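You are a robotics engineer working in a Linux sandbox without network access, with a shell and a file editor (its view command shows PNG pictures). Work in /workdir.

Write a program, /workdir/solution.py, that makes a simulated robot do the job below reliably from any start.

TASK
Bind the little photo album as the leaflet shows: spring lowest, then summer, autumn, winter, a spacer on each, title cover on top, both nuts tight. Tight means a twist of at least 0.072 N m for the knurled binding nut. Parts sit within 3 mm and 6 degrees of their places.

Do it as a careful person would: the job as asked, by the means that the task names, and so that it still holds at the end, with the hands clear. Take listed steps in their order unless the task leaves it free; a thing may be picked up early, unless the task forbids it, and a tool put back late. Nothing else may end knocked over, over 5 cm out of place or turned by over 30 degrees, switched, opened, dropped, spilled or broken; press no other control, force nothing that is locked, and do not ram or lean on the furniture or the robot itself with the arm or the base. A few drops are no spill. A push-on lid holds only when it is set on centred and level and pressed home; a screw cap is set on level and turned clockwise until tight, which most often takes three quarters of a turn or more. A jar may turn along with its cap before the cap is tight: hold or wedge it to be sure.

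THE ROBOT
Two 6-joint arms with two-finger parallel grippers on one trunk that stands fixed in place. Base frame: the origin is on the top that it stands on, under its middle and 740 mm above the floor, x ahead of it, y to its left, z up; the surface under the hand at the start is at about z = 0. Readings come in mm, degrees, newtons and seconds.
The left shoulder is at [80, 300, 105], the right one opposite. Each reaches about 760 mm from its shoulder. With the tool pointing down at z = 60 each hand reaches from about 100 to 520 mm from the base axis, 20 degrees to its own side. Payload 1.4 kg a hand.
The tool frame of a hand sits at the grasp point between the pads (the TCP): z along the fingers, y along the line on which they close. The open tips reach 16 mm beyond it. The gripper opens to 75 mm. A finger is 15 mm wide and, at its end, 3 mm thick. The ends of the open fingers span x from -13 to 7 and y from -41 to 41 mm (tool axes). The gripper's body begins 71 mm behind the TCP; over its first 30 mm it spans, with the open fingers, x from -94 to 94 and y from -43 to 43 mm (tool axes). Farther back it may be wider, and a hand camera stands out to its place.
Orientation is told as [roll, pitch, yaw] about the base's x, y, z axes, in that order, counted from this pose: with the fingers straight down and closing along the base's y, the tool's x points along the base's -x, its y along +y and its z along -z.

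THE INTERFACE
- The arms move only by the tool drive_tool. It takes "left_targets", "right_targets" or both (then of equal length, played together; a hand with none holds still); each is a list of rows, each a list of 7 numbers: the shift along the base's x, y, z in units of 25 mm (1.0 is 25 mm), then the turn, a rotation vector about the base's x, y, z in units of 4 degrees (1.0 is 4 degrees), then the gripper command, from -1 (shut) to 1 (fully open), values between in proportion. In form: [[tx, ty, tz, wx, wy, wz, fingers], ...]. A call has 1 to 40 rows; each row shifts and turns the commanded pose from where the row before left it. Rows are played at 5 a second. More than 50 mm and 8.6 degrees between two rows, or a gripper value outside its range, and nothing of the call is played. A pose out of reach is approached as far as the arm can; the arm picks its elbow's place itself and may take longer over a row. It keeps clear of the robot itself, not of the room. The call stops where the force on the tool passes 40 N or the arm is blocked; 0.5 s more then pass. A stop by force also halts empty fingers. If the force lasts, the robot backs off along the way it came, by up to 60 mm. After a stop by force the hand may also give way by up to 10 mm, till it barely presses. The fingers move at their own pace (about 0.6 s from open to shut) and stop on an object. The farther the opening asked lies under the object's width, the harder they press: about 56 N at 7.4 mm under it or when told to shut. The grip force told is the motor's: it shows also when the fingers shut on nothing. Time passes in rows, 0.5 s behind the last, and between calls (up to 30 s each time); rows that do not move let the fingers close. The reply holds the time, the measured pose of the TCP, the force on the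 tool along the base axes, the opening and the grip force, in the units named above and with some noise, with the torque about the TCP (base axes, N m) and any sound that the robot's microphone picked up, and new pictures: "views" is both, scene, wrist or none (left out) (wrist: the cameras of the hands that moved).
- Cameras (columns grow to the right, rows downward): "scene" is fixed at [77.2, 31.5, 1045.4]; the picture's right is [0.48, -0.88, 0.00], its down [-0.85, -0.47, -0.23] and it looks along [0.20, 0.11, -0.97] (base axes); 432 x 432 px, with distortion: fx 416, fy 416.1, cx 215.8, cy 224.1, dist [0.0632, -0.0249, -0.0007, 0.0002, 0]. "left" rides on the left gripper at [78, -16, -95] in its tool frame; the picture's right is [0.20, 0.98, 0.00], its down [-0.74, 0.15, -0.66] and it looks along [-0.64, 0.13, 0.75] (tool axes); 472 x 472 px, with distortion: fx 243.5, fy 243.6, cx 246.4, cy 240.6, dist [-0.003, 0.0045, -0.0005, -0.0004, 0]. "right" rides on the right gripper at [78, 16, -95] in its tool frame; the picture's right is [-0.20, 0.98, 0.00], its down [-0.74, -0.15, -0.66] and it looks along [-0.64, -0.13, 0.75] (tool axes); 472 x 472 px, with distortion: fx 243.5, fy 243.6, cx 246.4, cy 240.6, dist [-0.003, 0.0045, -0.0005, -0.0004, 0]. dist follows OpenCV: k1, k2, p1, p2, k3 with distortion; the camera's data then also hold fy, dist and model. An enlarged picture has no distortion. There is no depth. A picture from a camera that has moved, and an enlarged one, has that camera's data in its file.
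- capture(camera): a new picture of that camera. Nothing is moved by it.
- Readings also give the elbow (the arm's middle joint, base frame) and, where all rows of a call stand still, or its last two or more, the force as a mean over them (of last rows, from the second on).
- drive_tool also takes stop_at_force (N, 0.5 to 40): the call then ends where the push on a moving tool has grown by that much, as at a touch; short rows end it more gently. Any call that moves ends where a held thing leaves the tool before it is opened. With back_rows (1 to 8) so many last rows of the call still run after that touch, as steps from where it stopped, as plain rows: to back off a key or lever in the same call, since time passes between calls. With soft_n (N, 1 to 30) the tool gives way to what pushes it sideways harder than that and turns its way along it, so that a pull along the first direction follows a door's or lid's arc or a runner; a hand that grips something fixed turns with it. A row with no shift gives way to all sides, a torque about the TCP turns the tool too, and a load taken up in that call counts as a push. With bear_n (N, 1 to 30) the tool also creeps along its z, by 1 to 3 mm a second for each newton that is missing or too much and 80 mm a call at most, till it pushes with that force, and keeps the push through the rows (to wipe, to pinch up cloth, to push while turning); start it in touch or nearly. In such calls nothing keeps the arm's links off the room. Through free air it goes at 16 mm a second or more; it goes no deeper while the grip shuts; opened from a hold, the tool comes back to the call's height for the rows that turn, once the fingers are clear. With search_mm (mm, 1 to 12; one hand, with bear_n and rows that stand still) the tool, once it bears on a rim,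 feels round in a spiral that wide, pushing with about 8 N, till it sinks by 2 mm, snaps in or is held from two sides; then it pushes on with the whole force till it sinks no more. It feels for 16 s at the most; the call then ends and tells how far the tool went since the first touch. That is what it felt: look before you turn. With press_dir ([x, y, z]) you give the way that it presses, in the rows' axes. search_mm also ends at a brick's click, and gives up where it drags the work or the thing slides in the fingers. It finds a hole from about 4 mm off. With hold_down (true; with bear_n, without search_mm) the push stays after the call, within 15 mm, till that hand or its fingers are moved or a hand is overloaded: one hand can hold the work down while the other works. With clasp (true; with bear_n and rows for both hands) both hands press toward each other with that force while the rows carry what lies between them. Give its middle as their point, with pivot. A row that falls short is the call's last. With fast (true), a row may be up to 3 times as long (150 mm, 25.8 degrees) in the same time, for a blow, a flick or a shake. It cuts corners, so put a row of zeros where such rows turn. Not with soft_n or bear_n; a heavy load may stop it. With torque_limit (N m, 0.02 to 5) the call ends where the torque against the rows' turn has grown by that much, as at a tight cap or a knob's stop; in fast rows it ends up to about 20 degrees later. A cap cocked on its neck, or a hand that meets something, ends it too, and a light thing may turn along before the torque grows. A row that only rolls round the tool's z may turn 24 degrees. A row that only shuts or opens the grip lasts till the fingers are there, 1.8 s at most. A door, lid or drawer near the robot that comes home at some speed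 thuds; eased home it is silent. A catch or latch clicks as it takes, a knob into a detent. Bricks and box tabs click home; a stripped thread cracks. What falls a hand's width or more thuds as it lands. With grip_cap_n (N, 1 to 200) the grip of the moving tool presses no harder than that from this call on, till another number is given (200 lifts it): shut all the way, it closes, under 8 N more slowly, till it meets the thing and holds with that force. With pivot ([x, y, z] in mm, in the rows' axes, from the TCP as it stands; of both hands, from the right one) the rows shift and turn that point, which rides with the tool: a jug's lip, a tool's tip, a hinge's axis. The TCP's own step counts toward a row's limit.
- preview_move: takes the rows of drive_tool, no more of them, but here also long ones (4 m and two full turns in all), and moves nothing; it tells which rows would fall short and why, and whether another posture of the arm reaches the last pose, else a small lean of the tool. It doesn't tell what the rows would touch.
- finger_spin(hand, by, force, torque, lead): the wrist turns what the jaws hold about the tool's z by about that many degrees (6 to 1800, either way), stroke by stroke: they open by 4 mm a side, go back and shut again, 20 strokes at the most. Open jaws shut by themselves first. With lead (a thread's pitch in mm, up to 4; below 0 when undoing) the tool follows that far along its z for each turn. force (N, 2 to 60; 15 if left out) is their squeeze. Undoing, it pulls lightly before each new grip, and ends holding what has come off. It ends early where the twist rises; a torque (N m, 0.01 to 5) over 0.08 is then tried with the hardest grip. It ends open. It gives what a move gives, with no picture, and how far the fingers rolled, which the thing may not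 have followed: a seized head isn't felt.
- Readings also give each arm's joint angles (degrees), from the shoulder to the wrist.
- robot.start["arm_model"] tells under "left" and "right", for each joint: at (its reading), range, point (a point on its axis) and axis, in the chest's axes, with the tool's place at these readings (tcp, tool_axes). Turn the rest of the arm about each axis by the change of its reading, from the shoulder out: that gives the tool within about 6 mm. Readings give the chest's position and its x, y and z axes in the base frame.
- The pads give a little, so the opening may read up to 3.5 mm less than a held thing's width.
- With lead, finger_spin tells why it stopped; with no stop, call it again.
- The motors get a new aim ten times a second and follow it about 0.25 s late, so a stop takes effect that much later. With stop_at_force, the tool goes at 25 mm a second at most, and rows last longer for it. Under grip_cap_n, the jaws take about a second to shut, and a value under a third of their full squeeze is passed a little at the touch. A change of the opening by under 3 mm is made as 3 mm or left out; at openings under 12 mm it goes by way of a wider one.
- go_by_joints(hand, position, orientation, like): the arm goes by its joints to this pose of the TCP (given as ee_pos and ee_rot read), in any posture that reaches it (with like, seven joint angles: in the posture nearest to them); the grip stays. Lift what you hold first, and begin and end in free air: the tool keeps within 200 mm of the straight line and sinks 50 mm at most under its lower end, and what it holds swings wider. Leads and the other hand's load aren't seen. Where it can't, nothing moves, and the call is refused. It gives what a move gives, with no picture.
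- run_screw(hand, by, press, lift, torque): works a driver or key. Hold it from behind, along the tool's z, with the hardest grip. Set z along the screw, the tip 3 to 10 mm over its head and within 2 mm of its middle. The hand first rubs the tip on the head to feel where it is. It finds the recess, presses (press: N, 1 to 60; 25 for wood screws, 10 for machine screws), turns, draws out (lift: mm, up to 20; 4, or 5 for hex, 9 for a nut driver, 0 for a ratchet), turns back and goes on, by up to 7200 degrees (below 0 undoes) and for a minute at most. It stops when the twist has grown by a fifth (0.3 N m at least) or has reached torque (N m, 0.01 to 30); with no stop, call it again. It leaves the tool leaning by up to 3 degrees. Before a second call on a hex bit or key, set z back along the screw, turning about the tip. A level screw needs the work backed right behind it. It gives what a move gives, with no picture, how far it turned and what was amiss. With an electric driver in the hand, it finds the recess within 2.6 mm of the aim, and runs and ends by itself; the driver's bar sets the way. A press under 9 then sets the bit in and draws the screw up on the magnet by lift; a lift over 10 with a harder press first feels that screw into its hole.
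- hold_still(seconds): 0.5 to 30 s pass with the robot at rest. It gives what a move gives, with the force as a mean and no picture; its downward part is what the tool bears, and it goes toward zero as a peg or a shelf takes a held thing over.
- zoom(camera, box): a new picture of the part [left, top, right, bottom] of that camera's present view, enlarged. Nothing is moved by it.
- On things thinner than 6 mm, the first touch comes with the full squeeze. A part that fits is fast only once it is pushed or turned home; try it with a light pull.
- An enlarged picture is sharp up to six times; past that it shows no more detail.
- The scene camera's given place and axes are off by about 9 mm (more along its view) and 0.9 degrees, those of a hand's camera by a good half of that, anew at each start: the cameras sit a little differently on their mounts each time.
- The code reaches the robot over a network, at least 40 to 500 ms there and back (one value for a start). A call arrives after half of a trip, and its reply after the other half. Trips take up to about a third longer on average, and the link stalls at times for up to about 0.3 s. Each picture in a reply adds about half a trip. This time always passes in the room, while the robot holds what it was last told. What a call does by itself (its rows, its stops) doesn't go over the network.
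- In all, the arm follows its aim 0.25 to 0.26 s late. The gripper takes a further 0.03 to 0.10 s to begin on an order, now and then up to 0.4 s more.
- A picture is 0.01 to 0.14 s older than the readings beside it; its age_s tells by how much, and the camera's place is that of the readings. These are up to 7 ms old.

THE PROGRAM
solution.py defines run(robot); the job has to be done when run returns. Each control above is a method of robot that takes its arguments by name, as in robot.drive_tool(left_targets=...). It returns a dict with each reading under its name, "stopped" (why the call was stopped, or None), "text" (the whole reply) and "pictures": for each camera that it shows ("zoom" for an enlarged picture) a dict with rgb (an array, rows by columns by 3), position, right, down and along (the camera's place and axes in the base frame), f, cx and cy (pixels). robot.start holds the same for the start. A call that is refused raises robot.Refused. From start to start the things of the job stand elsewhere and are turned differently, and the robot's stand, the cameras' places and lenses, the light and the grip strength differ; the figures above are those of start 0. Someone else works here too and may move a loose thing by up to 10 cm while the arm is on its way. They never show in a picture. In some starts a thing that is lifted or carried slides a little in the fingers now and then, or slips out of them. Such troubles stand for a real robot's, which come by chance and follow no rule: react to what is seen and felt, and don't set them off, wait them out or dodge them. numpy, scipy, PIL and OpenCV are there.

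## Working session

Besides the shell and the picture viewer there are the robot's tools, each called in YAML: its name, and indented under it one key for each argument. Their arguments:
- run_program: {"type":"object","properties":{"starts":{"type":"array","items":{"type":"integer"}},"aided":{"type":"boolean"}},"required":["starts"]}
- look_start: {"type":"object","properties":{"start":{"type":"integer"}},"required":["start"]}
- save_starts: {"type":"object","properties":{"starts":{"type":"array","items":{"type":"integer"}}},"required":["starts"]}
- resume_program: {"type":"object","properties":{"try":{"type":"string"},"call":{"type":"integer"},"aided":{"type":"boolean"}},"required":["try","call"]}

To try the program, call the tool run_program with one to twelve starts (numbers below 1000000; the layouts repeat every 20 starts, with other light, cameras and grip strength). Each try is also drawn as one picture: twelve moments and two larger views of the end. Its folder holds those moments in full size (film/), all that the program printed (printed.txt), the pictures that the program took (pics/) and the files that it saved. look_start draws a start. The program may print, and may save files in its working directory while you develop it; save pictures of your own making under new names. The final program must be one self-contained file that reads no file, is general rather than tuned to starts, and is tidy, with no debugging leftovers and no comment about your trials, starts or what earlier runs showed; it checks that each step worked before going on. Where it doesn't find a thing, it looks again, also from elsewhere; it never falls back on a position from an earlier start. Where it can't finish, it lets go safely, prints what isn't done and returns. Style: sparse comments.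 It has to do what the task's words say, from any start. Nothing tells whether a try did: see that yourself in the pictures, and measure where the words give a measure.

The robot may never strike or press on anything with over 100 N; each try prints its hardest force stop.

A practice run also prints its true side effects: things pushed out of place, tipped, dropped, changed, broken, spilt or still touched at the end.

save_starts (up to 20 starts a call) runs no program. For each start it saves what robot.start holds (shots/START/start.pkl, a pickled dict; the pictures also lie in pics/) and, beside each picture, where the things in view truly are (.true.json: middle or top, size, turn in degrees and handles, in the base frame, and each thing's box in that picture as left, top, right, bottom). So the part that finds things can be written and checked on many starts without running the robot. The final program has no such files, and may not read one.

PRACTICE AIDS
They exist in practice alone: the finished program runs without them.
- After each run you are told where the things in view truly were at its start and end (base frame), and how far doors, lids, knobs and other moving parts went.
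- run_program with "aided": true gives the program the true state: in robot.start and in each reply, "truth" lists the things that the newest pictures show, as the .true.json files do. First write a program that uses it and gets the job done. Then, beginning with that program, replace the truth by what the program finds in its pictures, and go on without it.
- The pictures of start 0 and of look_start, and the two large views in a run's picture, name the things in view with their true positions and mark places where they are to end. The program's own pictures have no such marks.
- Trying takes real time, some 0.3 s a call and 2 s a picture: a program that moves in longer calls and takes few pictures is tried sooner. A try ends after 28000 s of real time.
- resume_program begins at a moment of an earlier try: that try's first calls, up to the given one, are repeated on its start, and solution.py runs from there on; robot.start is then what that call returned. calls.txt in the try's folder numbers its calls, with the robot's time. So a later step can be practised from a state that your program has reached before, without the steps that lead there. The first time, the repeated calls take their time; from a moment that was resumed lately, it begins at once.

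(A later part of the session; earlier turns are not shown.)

run_program:
  starts: [4,5,2,0]

```text
start 4: the program ran to its end; ended at 81 s after 51 calls; force stops 0; side effects: none; picture: runs/006_start4/film.png
truly, at the start (base frame, mm): green album page middle [332.0, -72.0, 20.0], turned -89.0 degrees; spacer strip middle [417.0, 271.0, 19.0], turned -90.0 degrees; yellow album page middle [393.0, 489.0, 20.0], turned -70.0 degrees; spacer strip middle [417.0, 213.0, 19.0], turned -90.0 degrees; orange album page middle [419.0, -69.0, 20.0], turned -89.0 degrees; spacer strip middle [417.0, 155.0, 19.0], turned -90.0 degrees; blue album page middle [311.0, 459.0, 20.0], turned -70.0 degrees; spacer strip middle [417.0, 97.0, 19.0], turned -90.0 degrees; title cover middle [229.0, 429.0, 19.0], turned -70.0 degrees; knurled binding nut middle [216.0, -51.0, 15.0], turned 16.0 degrees; knurled binding nut middle [253.0, -153.0, 15.0], turned 104.0 degrees; blue craft board middle [332.0, -72.0, 9.0], turned -89.0 degrees; blue craft board middle [311.0, 459.0, 9.0], turned -70.0 degrees; blue craft board middle [342.0, 184.0, 9.0], turned -90.0 degrees; back cover middle [302.0, 184.0, 26.0], turned -90.0 degrees
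truly, at the end (base frame, mm): green album page middle [332.0, -72.0, 20.0], turned -89.0 degrees; spacer strip middle [417.0, 271.0, 19.0], turned -90.0 degrees; yellow album page middle [393.0, 489.0, 20.0], turned -70.0 degrees; spacer strip middle [417.0, 213.0, 19.0], turned -90.0 degrees; orange album page middle [419.0, -69.0, 20.0], turned -89.0 degrees; spacer strip middle [417.0, 155.0, 19.0], turned -90.0 degrees; blue album page middle [311.0, 459.0, 20.0], turned -70.0 degrees; spacer strip middle [417.0, 97.0, 19.0], turned -90.0 degrees; title cover middle [229.0, 429.0, 19.0], turned -70.0 degrees; knurled binding nut middle [216.0, -51.0, 15.0], turned 16.0 degrees; knurled binding nut middle [253.0, -153.0, 15.0], turned 104.0 degrees; blue craft board middle [311.0, 459.0, 9.0], turned -70.0 degrees; back cover middle [302.0, 184.0, 26.0], turned -90.0 degrees; blue craft board middle [342.0, 184.0, 9.0], turned -90.0 degrees
9), 0.08)
sight 0 left ([np.int64(161), np.int64(271)], [np.int64(89), np.int64(125)], np.float64(0.99), 0.08) None
sight 1 left ([np.int64(240), np.int64(246)], [np.int64(45), np.int64(122)], np.float64(0.98), 0.07) [ 3.38 -0.3  -2.11  1.31 -0.44  0.13]
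sight 3 left ([np.int64(232), np.int64(290)], [np.int64(88), np.int64(143)], np.float64(0.99), 0.06) [ 1.    2.56 -1.2  -0.21 -0.11 -0.23]
sight 5 left ([np.int64(225), np.int64(222)], [np.int64(99), np.int64(48)], np.float64(1.0), 0.05) [-0.08 -0.23  0.37 -0.1   0.3   0.14]
sight 7 left ([np.int64(252), np.int64(244)], [np.int64(124), np.int64(91)], np.float64(0.99), 0.07) [ 0.17  1.23  0.54  0.35 -0.18 -0.24]
sight 9 left ([np.int64(230), np.int64(219)], [np.int64(99), np.int64(68)], np.float64(0.98), 0.06) [ 0.54  0.58  0.76  0.14 -0.19 -0.17]
sight 11 left ([np.int64(150), np.int64(249)], [np.int64(110), np.int64(148)], np.float64(0.99), 0.11) [ 0.04  0.02 -0.58 -0.04  0.06  0.12]
left [  2.78  -6.38  -2.82  -0.25  -0.34   0.22  -0.31  -0.02  -0.22   1.8    0.45  -3.71  -0.65 -24.71  -2.26   0.18  -0.37   3.08]
tips left [5.03 7.26 1.19] [-0.11  0.63  0.12 -0.68] [126.24 189.5  399.03 237.75]
jig match 5.34 [299.  269.7   9. ] -0.0 ([np.int64(142), np.int64(107)], [np.int64(114), np.int64(129)], np.float64(0.99), 0.08)
sight 15 right ([np.int64(142), np.int64(107)], [np.int64(114), np.int64(129)], np.float64(0.99), 0.08) [-8.75 22.16 11.78  2.56  1.69 -2.83]
sight 16 right ([np.int64(200), np.int64(176)], [np.int64(94), np.int64(113)], np.float64(0.98), 0.05) [ 8.63 -4.14  0.34  0.14 -0.22 -0.26]
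sight 18 right ([np.int64(249), np.int64(146)], [np.int64(131), np.int64(80)], np.float64(0.97), 0.07) [ 4.44  6.41  0.21  0.91 -0.8   0.02]
sight 20 right ([np.int64(192), np.int64(142)], [np.int64(89), np.int64(74)], np.float64(0.98), 0.11) [-2.86 -1.56 -0.05 -0.29  0.15  0.57]
sight 22 right ([np.int64(113), np.int64(248)], [np.int64(58), np.int64(138)], np.float64(0.9), 0.09) [-1.19  0.65  0.28  0.17  0.17  0.03]
sight 24 right ([np.int64(115), np.int64(128)], [np.int64(22), np.int64(64)], np.float64(1.0), 0.04) [-3.35  1.59  3.37  0.54 -0.02 -0.23]
sight 26 right ([np.int64(190), np.int64(188)], [np.int64(108), np.int64(143)], np.float64(0.99), 0.05) [-1.44  1.1   0.17 -0.08 -0.02  0.2 ]
right [ -1.1   -3.92  -2.16  -0.05  -0.61   0.02   0.35  -0.17   0.32   1.8    2.04  -0.12  37.   -18.18  -1.89  -0.62  -0.84   3.59]
tips right [ 8.16  5.09 -0.13] [ 0.1   0.57 -0.09 -0.53] [110.42 225.25 396.88 175.5 ]

start 5: the program ran to its end; ended at 93 s after 53 calls; force stops 0; side effects: none; picture: runs/006_start5/film.png
truly, at the start (base frame, mm): green album page middle [342.0, -344.0, 20.0], turned -90.0 degrees; spacer strip middle [417.0, -12.0, 19.0], turned -90.0 degrees; yellow album page middle [450.0, 185.0, 20.0], turned -93.0 degrees; spacer strip middle [417.0, -70.0, 19.0], turned -90.0 degrees; orange album page middle [429.0, -344.0, 20.0], turned -90.0 degrees; spacer strip middle [417.0, -128.0, 19.0], turned -90.0 degrees; blue album page middle [363.0, 190.0, 20.0], turned -93.0 degrees; spacer strip middle [417.0, -186.0, 19.0], turned -90.0 degrees; title cover middle [277.0, 195.0, 19.0], turned -93.0 degrees; knurled binding nut middle [209.0, -393.0, 6.0], turned 87.0 degrees; blue craft board middle [363.0, 190.0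, 9.0], turned -93.0 degrees; blue craft board middle [342.0, -344.0, 9.0], turned -90.0 degrees; blue craft board middle [342.0, -99.0, 9.0], turned -90.0 degrees; back cover middle [302.0, -99.0, 26.0], turned -90.0 degrees; leaflet middle [607.0, -99.0, 133.0], turned -90.0 degrees
truly, at the end (base frame, mm): green album page middle [342.0, -344.0, 20.0], turned -90.0 degrees; spacer strip middle [417.0, -12.0, 19.0], turned -90.0 degrees; yellow album page middle [450.0, 185.0, 20.0], turned -93.0 degrees; spacer strip middle [417.0, -70.0, 19.0], turned -90.0 degrees; orange album page middle [429.0, -344.0, 20.0], turned -90.0 degrees; spacer strip middle [417.0, -128.0, 19.0], turned -90.0 degrees; blue album page middle [363.0, 190.0, 20.0], turned -93.0 degrees; spacer strip middle [417.0, -186.0, 19.0], turned -90.0 degrees; title cover middle [277.0, 195.0, 19.0], turned -93.0 degrees; knurled binding nut middle [245.0, -438.0, 6.0], turned 2.0 degrees; knurled binding nut middle [209.0, -393.0, 6.0], turned 87.0 degrees; blue craft board middle [342.0, -344.0, 9.0], turned -90.0 degrees; back cover middle [302.0, -99.0, 26.0], turned -90.0 degrees; blue craft board middle [363.0, 190.0, 9.0], turned -93.0 degrees; blue craft board middle [342.0, -99.0, 9.0], turned -90.0 degrees
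2 left ([np.int64(132), np.int64(116)], [np.int64(113), np.int64(122)], np.float64(0.95), 0.09) None
sight 3 left ([np.int64(222), np.int64(195)], [np.int64(80), np.int64(116)], np.float64(0.92), 0.12) [ 1.94  3.41 -1.9  -0.18 -0.33  0.33]
sight 5 left ([np.int64(115), np.int64(266)], [np.int64(97), np.int64(137)], np.float64(0.9), 0.16) [-1.9   7.95 -0.63 -0.5   0.42 -0.1 ]
sight 7 left ([np.int64(198), np.int64(199)], [np.int64(56), np.int64(75)], np.float64(0.98), 0.06) [ 1.18  3.93 -1.05 -0.03  0.42  0.16]
sight 9 left ([np.int64(230), np.int64(140)], [np.int64(144), np.int64(83)], np.float64(0.9), 0.12) [-0.22  0.07 -0.13  0.01 -0.34  0.11]
sight 11 left ([np.int64(228), np.int64(242)], [np.int64(56), np.int64(82)], np.float64(0.96), 0.08) [-0.23  2.6   0.4   0.16 -0.14 -0.17]
sight 13 left ([np.int64(172), np.int64(167)], [np.int64(105), np.int64(144)], np.float64(0.94), 0.11) [ 0.84  0.12  0.19 -0.05  0.04  0.14]
left [  5.29  -5.72   3.11   0.2   -0.16  -0.03   0.23  -0.57  -0.13   4.6    3.36   1.28  21.14 -28.6   -3.77   0.6   -0.19  -2.2 ]
tips left [ 2.47  5.96 -4.02] [ 0.01 -0.06 -0.01  0.07] [117.3  209.   395.2  255.75]
jig match 5.82 [312.6 -38.3   9. ] -0.0 ([np.int64(112), np.int64(146)], [np.int64(111), np.int64(141)], np.float64(1.0), 0.11)
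sight 17 right ([np.int64(112), np.int64(146)], [np.int64(111), np.int64(141)], np.float64(1.0), 0.11) [16.66 34.87 -7.6  -0.37 -0.29  2.63]
sight 18 right ([np.int64(238), np.int64(242)], [np.int64(48), np.int64(111)], np.float64(0.99), 0.06) [-0.33  0.6   5.34  0.11 -0.09  0.03]
sight 20 right ([np.int64(282), np.int64(237)], [np.int64(110), np.int64(112)], np.float64(0.99), 0.08) [-0.35  6.87  0.51  0.48 -0.07  0.22]
sight 22 right ([np.int64(230), np.int64(223)], [np.int64(100), np.int64(78)], np.float64(0.99), 0.06) [ 0.83  0.41  1.76 -0.01 -0.12  0.16]
sight 24 right ([np.int64(256), np.int64(260)], [np.int64(65), np.int64(121)], np.float64(0.99), 0.06) [-0.06 -0.08  0.52  0.19 -0.18 -0.17]
sight 26 right ([np.int64(225), np.int64(220)], [np.int64(86), np.int64(64)], np.float64(1.0), 0.05) [ 0.28  0.15  0.1  -0.03  0.14 -0.22]
sight 28 right ([np.int64(156), np.int64(233)], [np.int64(104), np.int64(150)], np.float64(0.99), 0.09) [-0.22  0.71 -0.57  0.01  0.08  0.06]
right [  6.33   2.99 -10.94  -0.39  -0.04   0.02  -0.19   0.18  -0.22   0.45  -0.17   0.87 -14.65 -24.58  -2.28  -0.25  -0.42  -1.77]
tips right [ 0.97 -2.57  7.35] [-0.18 -1.05  0.17  0.98] [ 99.7  235.   360.31 187.75]
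no vantage

start 2: the program ran to its end; ended at 82 s after 55 calls; force stops 0; side effects: none; picture: runs/006_start2/film.png
truly, at the start (base frame, mm): green album page middle [341.0, -417.0, 20.0], turned -92.0 degrees; spacer strip middle [417.0, -83.0, 19.0], turned -90.0 degrees; yellow album page middle [411.0, 123.0, 20.0], turned -86.0 degrees; spacer strip middle [417.0, -141.0, 19.0], turned -90.0 degrees; orange album page middle [428.0, -421.0, 20.0], turned -92.0 degrees; spacer strip middle [417.0, -199.0, 19.0], turned -90.0 degrees; blue album page middle [324.0, 117.0, 20.0], turned -86.0 degrees; spacer strip middle [417.0, -257.0, 19.0], turned -90.0 degrees; title cover middle [238.0, 111.0, 19.0], turned -86.0 degrees; knurled binding nut middle [288.0, -513.0, 6.0], turned -5.0 degrees; knurled binding nut middle [257.0, -469.0, 15.0], turned -58.0 degrees; blue craft board middle [324.0, 117.0, 9.0], turned -86.0 degrees; blue craft board middle [341.0, -417.0, 9.0], turned -92.0 degrees; blue craft board middle [342.0, -170.0, 9.0], turned -90.0 degrees; back cover middle [302.0, -170.0, 26.0], turned -90.0 degrees; leaflet middle [607.0, -170.0, 133.0], turned -90.0 degrees
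truly, at the end (base frame, mm): green album page middle [341.0, -417.0, 20.0], turned -92.0 degrees; spacer strip middle [417.0, -83.0, 19.0], turned -90.0 degrees; yellow album page middle [411.0, 123.0, 20.0], turned -86.0 degrees; spacer strip middle [417.0, -141.0, 19.0], turned -90.0 degrees; orange album page middle [428.0, -421.0, 20.0], turned -92.0 degrees; spacer strip middle [417.0, -199.0, 19.0], turned -90.0 degrees; blue album page middle [324.0, 117.0, 20.0], turned -86.0 degrees; spacer strip middle [417.0, -257.0, 19.0], turned -90.0 degrees; title cover middle [238.0, 111.0, 19.0], turned -86.0 degrees; knurled binding nut middle [288.0, -513.0, 6.0], turned -5.0 degrees; knurled binding nut middle [257.0, -469.0, 15.0], turned -58.0 degrees; blue craft board middle [324.0, 117.0, 9.0], turned -86.0 degrees; blue craft board middle [341.0, -417.0, 9.0], turned -92.0 degrees; back cover middle [302.0, -170.0, 26.0], turned -90.0 degrees; blue craft board middle [342.0, -170.0, 9.0], turned -90.0 degrees
)
sight 2 left ([np.int64(119), np.int64(68)], [np.int64(114), np.int64(105)], np.float64(1.0), 0.08) None
sight 3 left ([np.int64(238), np.int64(159)], [np.int64(95), np.int64(111)], np.float64(0.97), 0.07) [-8.08 -4.37  1.48 -0.6   0.49  0.28]
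sight 5 left ([np.int64(100), np.int64(235)], [np.int64(56), np.int64(149)], np.float64(0.88), 0.1) [-0.24  0.11 -0.32 -0.28 -0.04  0.08]
sight 7 left ([np.int64(130), np.int64(130)], [np.int64(26), np.int64(63)], np.float64(1.0), 0.06) [ 3.31  1.94 -0.24  0.49  0.37  0.22]
sight 9 left ([np.int64(247), np.int64(146)], [np.int64(144), np.int64(84)], np.float64(0.95), 0.07) [ 0.48  0.98 -0.07 -0.04 -0.29  0.  ]
sight 11 left ([np.int64(197), np.int64(199)], [np.int64(38), np.int64(82)], np.float64(0.99), 0.06) [ 0.06  2.08  0.43  0.15 -0.3  -0.12]
sight 13 left ([np.int64(210), np.int64(188)], [np.int64(106), np.int64(148)], np.float64(0.98), 0.07) [ 0.65  1.04 -0.09 -0.05  0.14  0.18]
left [  1.86  -1.4    1.7    0.26  -0.03   0.14  -0.25  -0.07   0.19   1.11  -0.87  -2.52  -6.48 -16.95  -0.95   0.72  -0.59   2.43]
tips left [ 5.85  2.26 -3.62] [-0.15  0.87  0.16 -0.95] [103.65 192.75 387.63 243.5 ]
jig match 6.01 [ 304.7 -102.2    9. ] -0.0 ([np.int64(112), np.int64(174)], [np.int64(113), np.int64(148)], np.float64(0.94), 0.16)
sight 17 right ([np.int64(112), np.int64(174)], [np.int64(113), np.int64(148)], np.float64(0.94), 0.16) [-3.52 11.47 -4.54  0.1  -1.05 -0.89]
sight 18 right ([np.int64(193), np.int64(201)], [np.int64(42), np.int64(125)], np.float64(0.92), 0.12) [-0.2  -4.49  0.4   0.74  0.24 -0.06]
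sight 20 right ([np.int64(212), np.int64(211)], [np.int64(100), np.int64(127)], np.float64(0.93), 0.12) [ 0.66  1.25  0.7  -0.1   0.33  0.31]
sight 22 right ([np.int64(202), np.int64(202)], [np.int64(106), np.int64(68)], np.float64(0.94), 0.13) [ 0.64  0.9   1.25  0.07 -0.05  0.3 ]
sight 24 right ([np.int64(213), np.int64(220)], [np.int64(77), np.int64(112)], np.float64(0.9), 0.14) [ 0.17  0.44  0.07  0.34 -0.   -0.19]
sight 26 right ([np.int64(196), np.int64(194)], [np.int64(97), np.int64(53)], np.float64(0.93), 0.14) [-0.18  0.24 -0.17 -0.11  0.07 -0.16]
sight 28 right ([np.int64(195), np.int64(228)], [np.int64(109), np.int64(136)], np.float64(0.92), 0.14) [-0.87  0.04 -0.11 -0.04  0.02  0.14]
right [ -5.59  -3.04  -6.46   0.38   0.27   0.1    0.22   0.04  -0.09   0.93  -0.58   1.51  14.98 -19.19  -2.15  -0.33  -0.33   2.11]
tips right [12.61  4.32  3.58] [ 0.11  0.58 -0.1  -0.54] [104.07 204.5  389.88 154.25]

start 0: the program ran to its end; ended at 92 s after 47 calls; force stops 0; side effects: none; picture: runs/006_start0/film.png
truly, at the start (base frame, mm): green album page middle [319.0, -167.0, 20.0], turned -92.0 degrees; spacer strip middle [417.0, 200.0, 19.0], turned -90.0 degrees; yellow album page middle [459.0, 411.0, 20.0], turned -83.0 degrees; spacer strip middle [417.0, 142.0, 19.0], turned -90.0 degrees; orange album page middle [406.0, -171.0, 20.0], turned -92.0 degrees; spacer strip middle [417.0, 84.0, 19.0], turned -90.0 degrees; blue album page middle [373.0, 401.0, 20.0], turned -83.0 degrees; spacer strip middle [417.0, 26.0, 19.0], turned -90.0 degrees; title cover middle [287.0, 391.0, 19.0], turned -83.0 degrees; knurled binding nut middle [232.0, -114.0, 15.0], turned 55.0 degrees; knurled binding nut middle [218.0, -219.0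, 15.0], turned 35.0 degrees; blue craft board middle [319.0, -167.0, 9.0], turned -92.0 degrees; blue craft board middle [373.0, 401.0, 9.0], turned -83.0 degrees; blue craft board middle [342.0, 113.0, 9.0], turned -90.0 degrees; back cover middle [302.0, 113.0, 26.0], turned -90.0 degrees; leaflet middle [606.0, 106.0, 133.0], turned -90.0 degrees
truly, at the end (base frame, mm): green album page middle [319.0, -167.0, 20.0], turned -92.0 degrees; spacer strip middle [417.0, 200.0, 19.0], turned -90.0 degrees; yellow album page middle [459.0, 411.0, 20.0], turned -83.0 degrees; spacer strip middle [417.0, 142.0, 19.0], turned -90.0 degrees; orange album page middle [406.0, -171.0, 20.0], turned -92.0 degrees; spacer strip middle [417.0, 84.0, 19.0], turned -90.0 degrees; blue album page middle [373.0, 401.0, 20.0], turned -83.0 degrees; spacer strip middle [417.0, 26.0, 19.0], turned -90.0 degrees; title cover middle [287.0, 391.0, 19.0], turned -83.0 degrees; knurled binding nut middle [232.0, -114.0, 15.0], turned 55.0 degrees; knurled binding nut middle [218.0, -219.0, 15.0], turned 35.0 degrees; blue craft board middle [319.0, -167.0, 9.0], turned -92.0 degrees; blue craft board middle [373.0, 401.0, 9.0], turned -83.0 degrees; back cover middle [302.0, 113.0, 26.0], turned -90.0 degrees; blue craft board middle [342.0, 113.0, 9.0], turned -90.0 degrees
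p.int64(163), np.int64(242)], [np.int64(90), np.int64(144)], np.float64(0.98), 0.1) None
sight 1 left ([np.int64(240), np.int64(234)], [np.int64(51), np.int64(117)], np.float64(0.98), 0.08) [ 0.03  1.27  2.75 -0.42  0.19  0.21]
sight 3 left ([np.int64(222), np.int64(283)], [np.int64(90), np.int64(140)], np.float64(0.99), 0.08) [ 1.53 -6.72  0.87 -0.15  0.35 -0.23]
sight 5 left ([np.int64(234), np.int64(230)], [np.int64(93), np.int64(52)], np.float64(0.99), 0.05) [ 0.81  0.53 -0.09  0.08  0.22  0.14]
sight 7 left ([np.int64(256), np.int64(179)], [np.int64(120), np.int64(93)], np.float64(0.99), 0.09) [ 0.18  1.21 -0.43  0.11 -0.02  0.06]
sight 9 left ([np.int64(237), np.int64(218)], [np.int64(107), np.int64(77)], np.float64(0.99), 0.06) [ 0.11 -0.5   0.95  0.08  0.14 -0.22]
sight 11 left ([np.int64(151), np.int64(222)], [np.int64(105), np.int64(150)], np.float64(0.99), 0.11) [-0.21 -0.3  -0.47 -0.01  0.04  0.01]
left [ -5.01   4.83   2.91   0.25  -0.27  -0.12   0.21  -0.34  -0.07  -1.03   1.48   1.67 -11.61   9.64  -2.15   0.07  -0.23  -1.97]
tips left [12.5  -4.27 -6.55] [-0.12  0.65  0.13 -0.71] [ 74.76 173.   376.52 227.5 ]
no vantage
jig match 5.89 [313.8 180.7   9. ] -0.0 ([np.int64(138), np.int64(162)], [np.int64(112), np.int64(134)], np.float64(0.98), 0.09)
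sight 14 right ([np.int64(138), np.int64(162)], [np.int64(112), np.int64(134)], np.float64(0.98), 0.09) [15.77  2.82 -0.86  0.23  0.55  3.46]
sight 15 right ([np.int64(210), np.int64(190)], [np.int64(83), np.int64(98)], np.float64(0.96), 0.07) [-1.8   5.05  0.98  0.06  0.05 -0.23]
sight 17 right ([np.int64(215), np.int64(143)], [np.int64(130), np.int64(68)], np.float64(0.98), 0.09) [-5.24 -3.12  0.85 -0.09  0.51 -0.01]
sight 19 right ([np.int64(158), np.int64(166)], [np.int64(60), np.int64(75)], np.float64(0.97), 0.1) [ 0.4  -1.56  1.26  0.33 -0.49  0.42]
sight 21 right ([np.int64(135), np.int64(261)], [np.int64(41), np.int64(138)], np.float64(0.97), 0.08) [-0.2   0.54  0.64  0.19 -0.18 -0.01]
sight 23 right ([np.int64(176), np.int64(181)], [np.int64(46), np.int64(72)], np.float64(0.99), 0.05) [-0.47 -1.84 -0.6  -0.21  0.15 -0.15]
sight 25 right ([np.int64(173), np.int64(174)], [np.int64(106), np.int64(131)], np.float64(0.97), 0.08) [-1.29  0.73 -0.06  0.    0.05  0.18]
right [  6.84   4.63  -5.5   -0.14   0.29   0.05  -0.15  -0.39  -0.04  -0.09   0.63   1.66 -26.46   9.8   -2.97  -0.63  -0.45  -1.41]
tips right [ 0.02 -3.22  2.03] [ 0.06  0.34 -0.05 -0.31] [ 94.93 247.5  360.81 202.75]
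no vantage
```

```bash
cd /workdir/src; wc -l *.py; cat a_head.py b_view.py
```

```text
   98 a_head.py
  161 b_view.py
   66 c_jig.py
  192 f_arm.py
   90 t_stage1.py
  607 total
"""Binds the photo album: pages, spacers and cover onto the posts, then both nuts.

The hand cameras measure everything. The jig's board gives their true poses, which calibrate
the arms; parts are found by colour and fitted by their edges, before and after each step.
Lengths are in mm and angles in degrees.
"""
import itertools
import pickle  #D

import cv2
import numpy as np
from scipy.optimize import least_squares
from scipy.spatial.transform import Rotation

np.set_printoptions(precision=2, suppress=True, linewidth=200)  #D
LOG = []  #D

# A part's frame lies between its holes on its top face, with y toward the bound end.
# The jig's frame lies between the posts at table height, with the same axes.
HALF_WIDTH, MARGIN, THICK = 28.0, 12.0, 3.0
PAGE_LENGTH, HOLE_X, HOLE_R = 150.0, 19.0, 3.0
MAT_Z, COVER_Z, REST_Z, POST_Z = 9.0, 12.0, 20.0, 42.0
NUT_R, NUT_H, BORE_R = 7.0, 12.0, 2.8
ORDER = ["spring", "spacer", "summer", "spacer", "autumn", "spacer", "winter", "spacer", "title"]
OPEN = 75.0


class Failed(Exception):
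    pass


def turn(vector):
    return cv2.Rodrigues(np.radians(np.asarray(vector, float)))[0]


def turn_of(R):
    w = np.array([R[2, 1] - R[1, 2], R[0, 2] - R[2, 0], R[1, 0] - R[0, 1]]) / 2
    sin, cos = np.linalg.norm(w), (R[0, 0] + R[1, 1] + R[2, 2] - 1) / 2
    if cos < -0.9:
        return Rotation.from_matrix(R[:3, :3]).as_rotvec(degrees=True)
    return w * np.degrees(np.arctan2(sin, cos)) / max(sin, 1e-12)


def frame(place=(0, 0, 0), R=np.eye(3)):
    T = np.eye(4)
    T[:3, :3], T[:3, 3] = R, place
    return T


def shift(six):
    return frame(six[:3], turn(six[3:6]))


def six_of(T):
    return np.r_[T[:3, 3], turn_of(T)]


def inv(T):
    return frame(-T[:3, :3].T @ T[:3, 3], T[:3, :3].T)


def apply(T, points):
    return np.asarray(points, float) @ T[:3, :3].T + T[:3, 3]


def up(T, dz):
    return frame((0, 0, dz)) @ T


def level(place, yaw):
    return frame(place, turn((0, 0, yaw)))


def yaw_of(T):
    return np.degrees(np.arctan2(-T[0, 1], T[1, 1]))


def tilt_of(T):
    return np.degrees(np.arccos(np.clip(T[2, 2], -1, 1)))


def wrap(angle):
    return (angle + 180) % 360 - 180


def unit(v):
    return np.asarray(v, float) / (np.linalg.norm(v, axis=-1, keepdims=True) + 1e-12)


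def apart(A, B):
    return np.linalg.norm(A[:3, 3] - B[:3, 3])


def hand(yaw, lean=0.0):
    """Tool axes with the fingers down; a positive lean lowers the camera's side."""
    return turn((0, 0, yaw)) @ turn((0, -lean, 0)) @ np.diag([-1.0, 1.0, -1.0])


class View:
    """One picture with its lens and its camera's pose."""

    def __init__(self, picture):
        self.rgb = picture["rgb"].astype(np.float32)
        self.f = np.array([picture["f"], picture.get("fy", picture["f"])], float)
        self.c = np.array([picture["cx"], picture["cy"]], float)
        self.dist = np.array(picture.get("dist", np.zeros(5)), float)
        axes = np.array([picture["right"], picture["down"], picture["along"]], float).T
        self.pose = frame(picture["position"], Rotation.from_matrix(axes).as_matrix())
        self.clear = np.ones(self.rgb.shape[:2], np.float32)
        self.zoom = 1.0

    def pixels(self, points):
        local = apply(inv(self.pose), points)
        x = local[..., :2] / np.maximum(local[..., 2:], 1e-3)
        r2 = np.minimum((x * x).sum(-1, keepdims=True), 3)
        k1, k2, p1, p2 = self.dist[:4]
        tangential = 2 * x[..., :1] * x[..., 1:] * [p1, p2] + (r2 + 2 * x * x) * [p2, p1]
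        return np.clip((x * (1 + k1 * r2 + k2 * r2 * r2) + tangential) * self.f + self.c, -5e3, 5e3)

    def ray(self, pixel):
        return self.pose[:3, :3] @ unit(np.r_[(np.asarray(pixel) - self.c) / self.f, 1])

    def at(self, uv, image=None):
        image = self.rgb if image is None else image
        flat = uv.reshape(-1, uv.shape[-2], 2).astype(np.float32)
        values = cv2.remap(image, flat[..., 0], flat[..., 1], cv2.INTER_LINEAR)
        return values.reshape(uv.shape[:-1] + image.shape[2:])

    def sees(self, uv):
        return self.at(uv, self.clear) > 0.99

    def hide(self, points):
        uv = self.pixels(points).astype(np.int32)
        cv2.fillConvexPoly(self.clear, cv2.convexHull(uv), 0.0)

    def from_above(self, centre, half, step):
        """The level plane through centre as a square picture; rows go along x, columns along y."""
        ticks = np.arange(-half, half + step / 2, step)
        x, y = np.meshgrid(ticks, ticks, indexing="ij")
        points = np.stack([x, y, 0 * x], -1) + centre
        uv = self.pixels(points)
        steep = unit(self.pose[:3, 3] - points)[..., 2] > 0.33
        return points, self.at(uv), self.sees(uv) & steep


def tint(rgb):
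    """Red and blue against green, as logarithms, which shade hardly changes."""
    logs = np.log(rgb + 6.0)
    return logs[..., [0, 2]] - logs[..., 1:2]


def is_blue(rgb):
    return rgb[..., 2] - rgb[..., 0] > 0.08 * (rgb[..., 2] + rgb[..., 0] + 10)


def is_wood(rgb):
    r, g, b = np.moveaxis(rgb, -1, 0)
    return (r - b > 0.06 * (r + b + 10)) & (r > 45) & (g > 0.55 * r)


def best_matches(points, patches, yaws, count):
    """Level poses where the patches (map, weight, x0, x1, y0, y1) add up best."""
    step = points[1, 0, 0] - points[0, 0, 0]
    reach = int(max(np.hypot(max(map(abs, p[2:4])), max(map(abs, p[4:6]))) for p in patches) / step) + 1
    ticks = np.arange(-reach, reach + 1) * step
    offsets = np.stack(np.meshgrid(ticks, ticks, indexing="ij"), -1)
    maps = {id(p[0]): p[0].astype(np.float32) for p in patches}
    scores = []
    for yaw in yaws:
        x, y = np.moveaxis(offsets @ turn((0, 0, yaw))[:2, :2], -1, 0)
        kernels = {key: np.zeros(x.shape, np.float32) for key in maps}
        for image, weight, x0, x1, y0, y1 in patches:
            inside = (x >= x0) & (x <= x1) & (y >= y0) & (y <= y1)
            kernels[id(image)] += inside * (weight / max(inside.sum(), 1))
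        scores.append(sum(cv2.filter2D(maps[key], -1, kernels[key], borderType=cv2.BORDER_CONSTANT)
                          for key in maps))
    scores, found = np.array(scores), []
    for _ in range(count):
        k, i, j = np.unravel_index(scores.argmax(), scores.shape)
        found.append((scores[k, i, j], level(points[i, j], yaws[k])))
        near = np.linalg.norm(points - points[i, j], axis=-1) < 14
        scores[np.abs(wrap(np.array(yaws) - yaws[k]))[:, None, None] * near < np.where(near, 35, -1)] = -9
    return found


class Outline:
    """Points on a thing's edges, each with the edge's direction, the outward one and a kind."""

    def __init__(self):
        self.points, self.along, self.out = np.zeros((3, 0, 3))
        self.kind = np.zeros(0, int)

    def add(self, kind, points, along, out):
        self.points = np.r_[self.points, points]
        self.along = np.r_[self.along, np.broadcast_to(along, points.shape)]
        self.out = np.r_[self.out, np.broadcast_to(out, points.shape)]
        self.kind = np.r_[self.kind, [kind] * len(points)]

    def line(self, kind, a, b, out, step):
        a, span = np.array(a, float), np.subtract(b, a)
        n = max(2, int(np.linalg.norm(span) / step))
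        self.add(kind, a + (np.arange(n)[:, None] + 0.5) / n * span, unit(span), out)

    def circle(self, kind, centre, radius, sign, n):
        angles = np.arange(n) * 2 * np.pi / n
        radial = np.c_[np.cos(angles), np.sin(angles), np.zeros(n)]
        self.add(kind, centre + radius * radial, np.cross([0, 0, 1], radial), sign * radial)

    def project(self, view, pose):
        """Pixels, outward normals, and pixels per mm across and along each edge."""
        uv, on, off = (view.pixels(apply(pose, self.points + 0.1 * d)) for d in (0, self.along, self.out))
        normal = unit((on - uv)[:, ::-1] * [-1, 1])
        across = 10 * (normal * (off - uv)).sum(1)
        return uv, normal * np.sign(across)[:, None], np.abs(across), 10 * np.linalg.norm(on - uv, axis=1)


PAD = 14


def profiles(view, uv, normal, reach, spread):
    """Colours across each edge at half-pixel steps, averaged a little along it."""
    t = np.arange(-int(2 * reach) - PAD, int(2 * reach) + PAD + 1) / 2
    line = uv[:, None] + t[:, None] * normal[:, None]
    side = (normal[:, ::-1] * [1, -1] * np.reshape(spread, (-1, 1)))[:, None]
    return t, sum(view.at(line + k * side) for k in range(-2, 3)) / 5, view.sees(line)


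def ahead(values, pixels):
    return np.roll(values, -int(2 * pixels), 1)


def peaks(t, score, strength):
    """The best place on each profile, refined to the middle of the strength there."""
    index = score[:, PAD:-PAD].argmax(1) + PAD
    rows, window = np.arange(len(index))[:, None], np.arange(-3, 4)
    best = score[rows[:, 0], index]
    index += strength[rows, index[:, None] + window[1:-1]].argmax(1) - 2
    w = strength[rows, index[:, None] + window]
    w = np.maximum(w - 0.4 * w.max(1, keepdims=True), 0)
    return t[index] + 0.5 * (w * window).sum(1) / (w.sum(1) + 1e-9), best


def adjust(view, pose, points, marks, normal, scale, prior, slack, glow):
    """Moves the pose till its points lie on the marks. Bright edges may all look a little too wide."""
    bias = 0.0
    for _ in range(5):
        uv = view.pixels(apply(pose, points))
        error = ((marks - uv) * normal).sum(1) - bias * glow
        moves = [((view.pixels(apply(pose @ shift(d), points)) - uv) * normal).sum(1) * 100
                 for d in np.eye(6) / 100]
        J = np.c_[np.array(moves).T, glow]
        weighted = J * ((1 + (error / scale) ** 2) ** -2 / scale ** 2)[:, None]
        stiff = 1 / np.r_[slack, 0.2] ** 2
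        pull = np.r_[six_of(inv(pose) @ prior), -bias]
        step = np.linalg.solve(weighted.T @ J + np.diag(stiff), weighted.T @ error + stiff * pull)
        pose, bias = pose @ shift(step), bias + step[6]
    return pose, error
```

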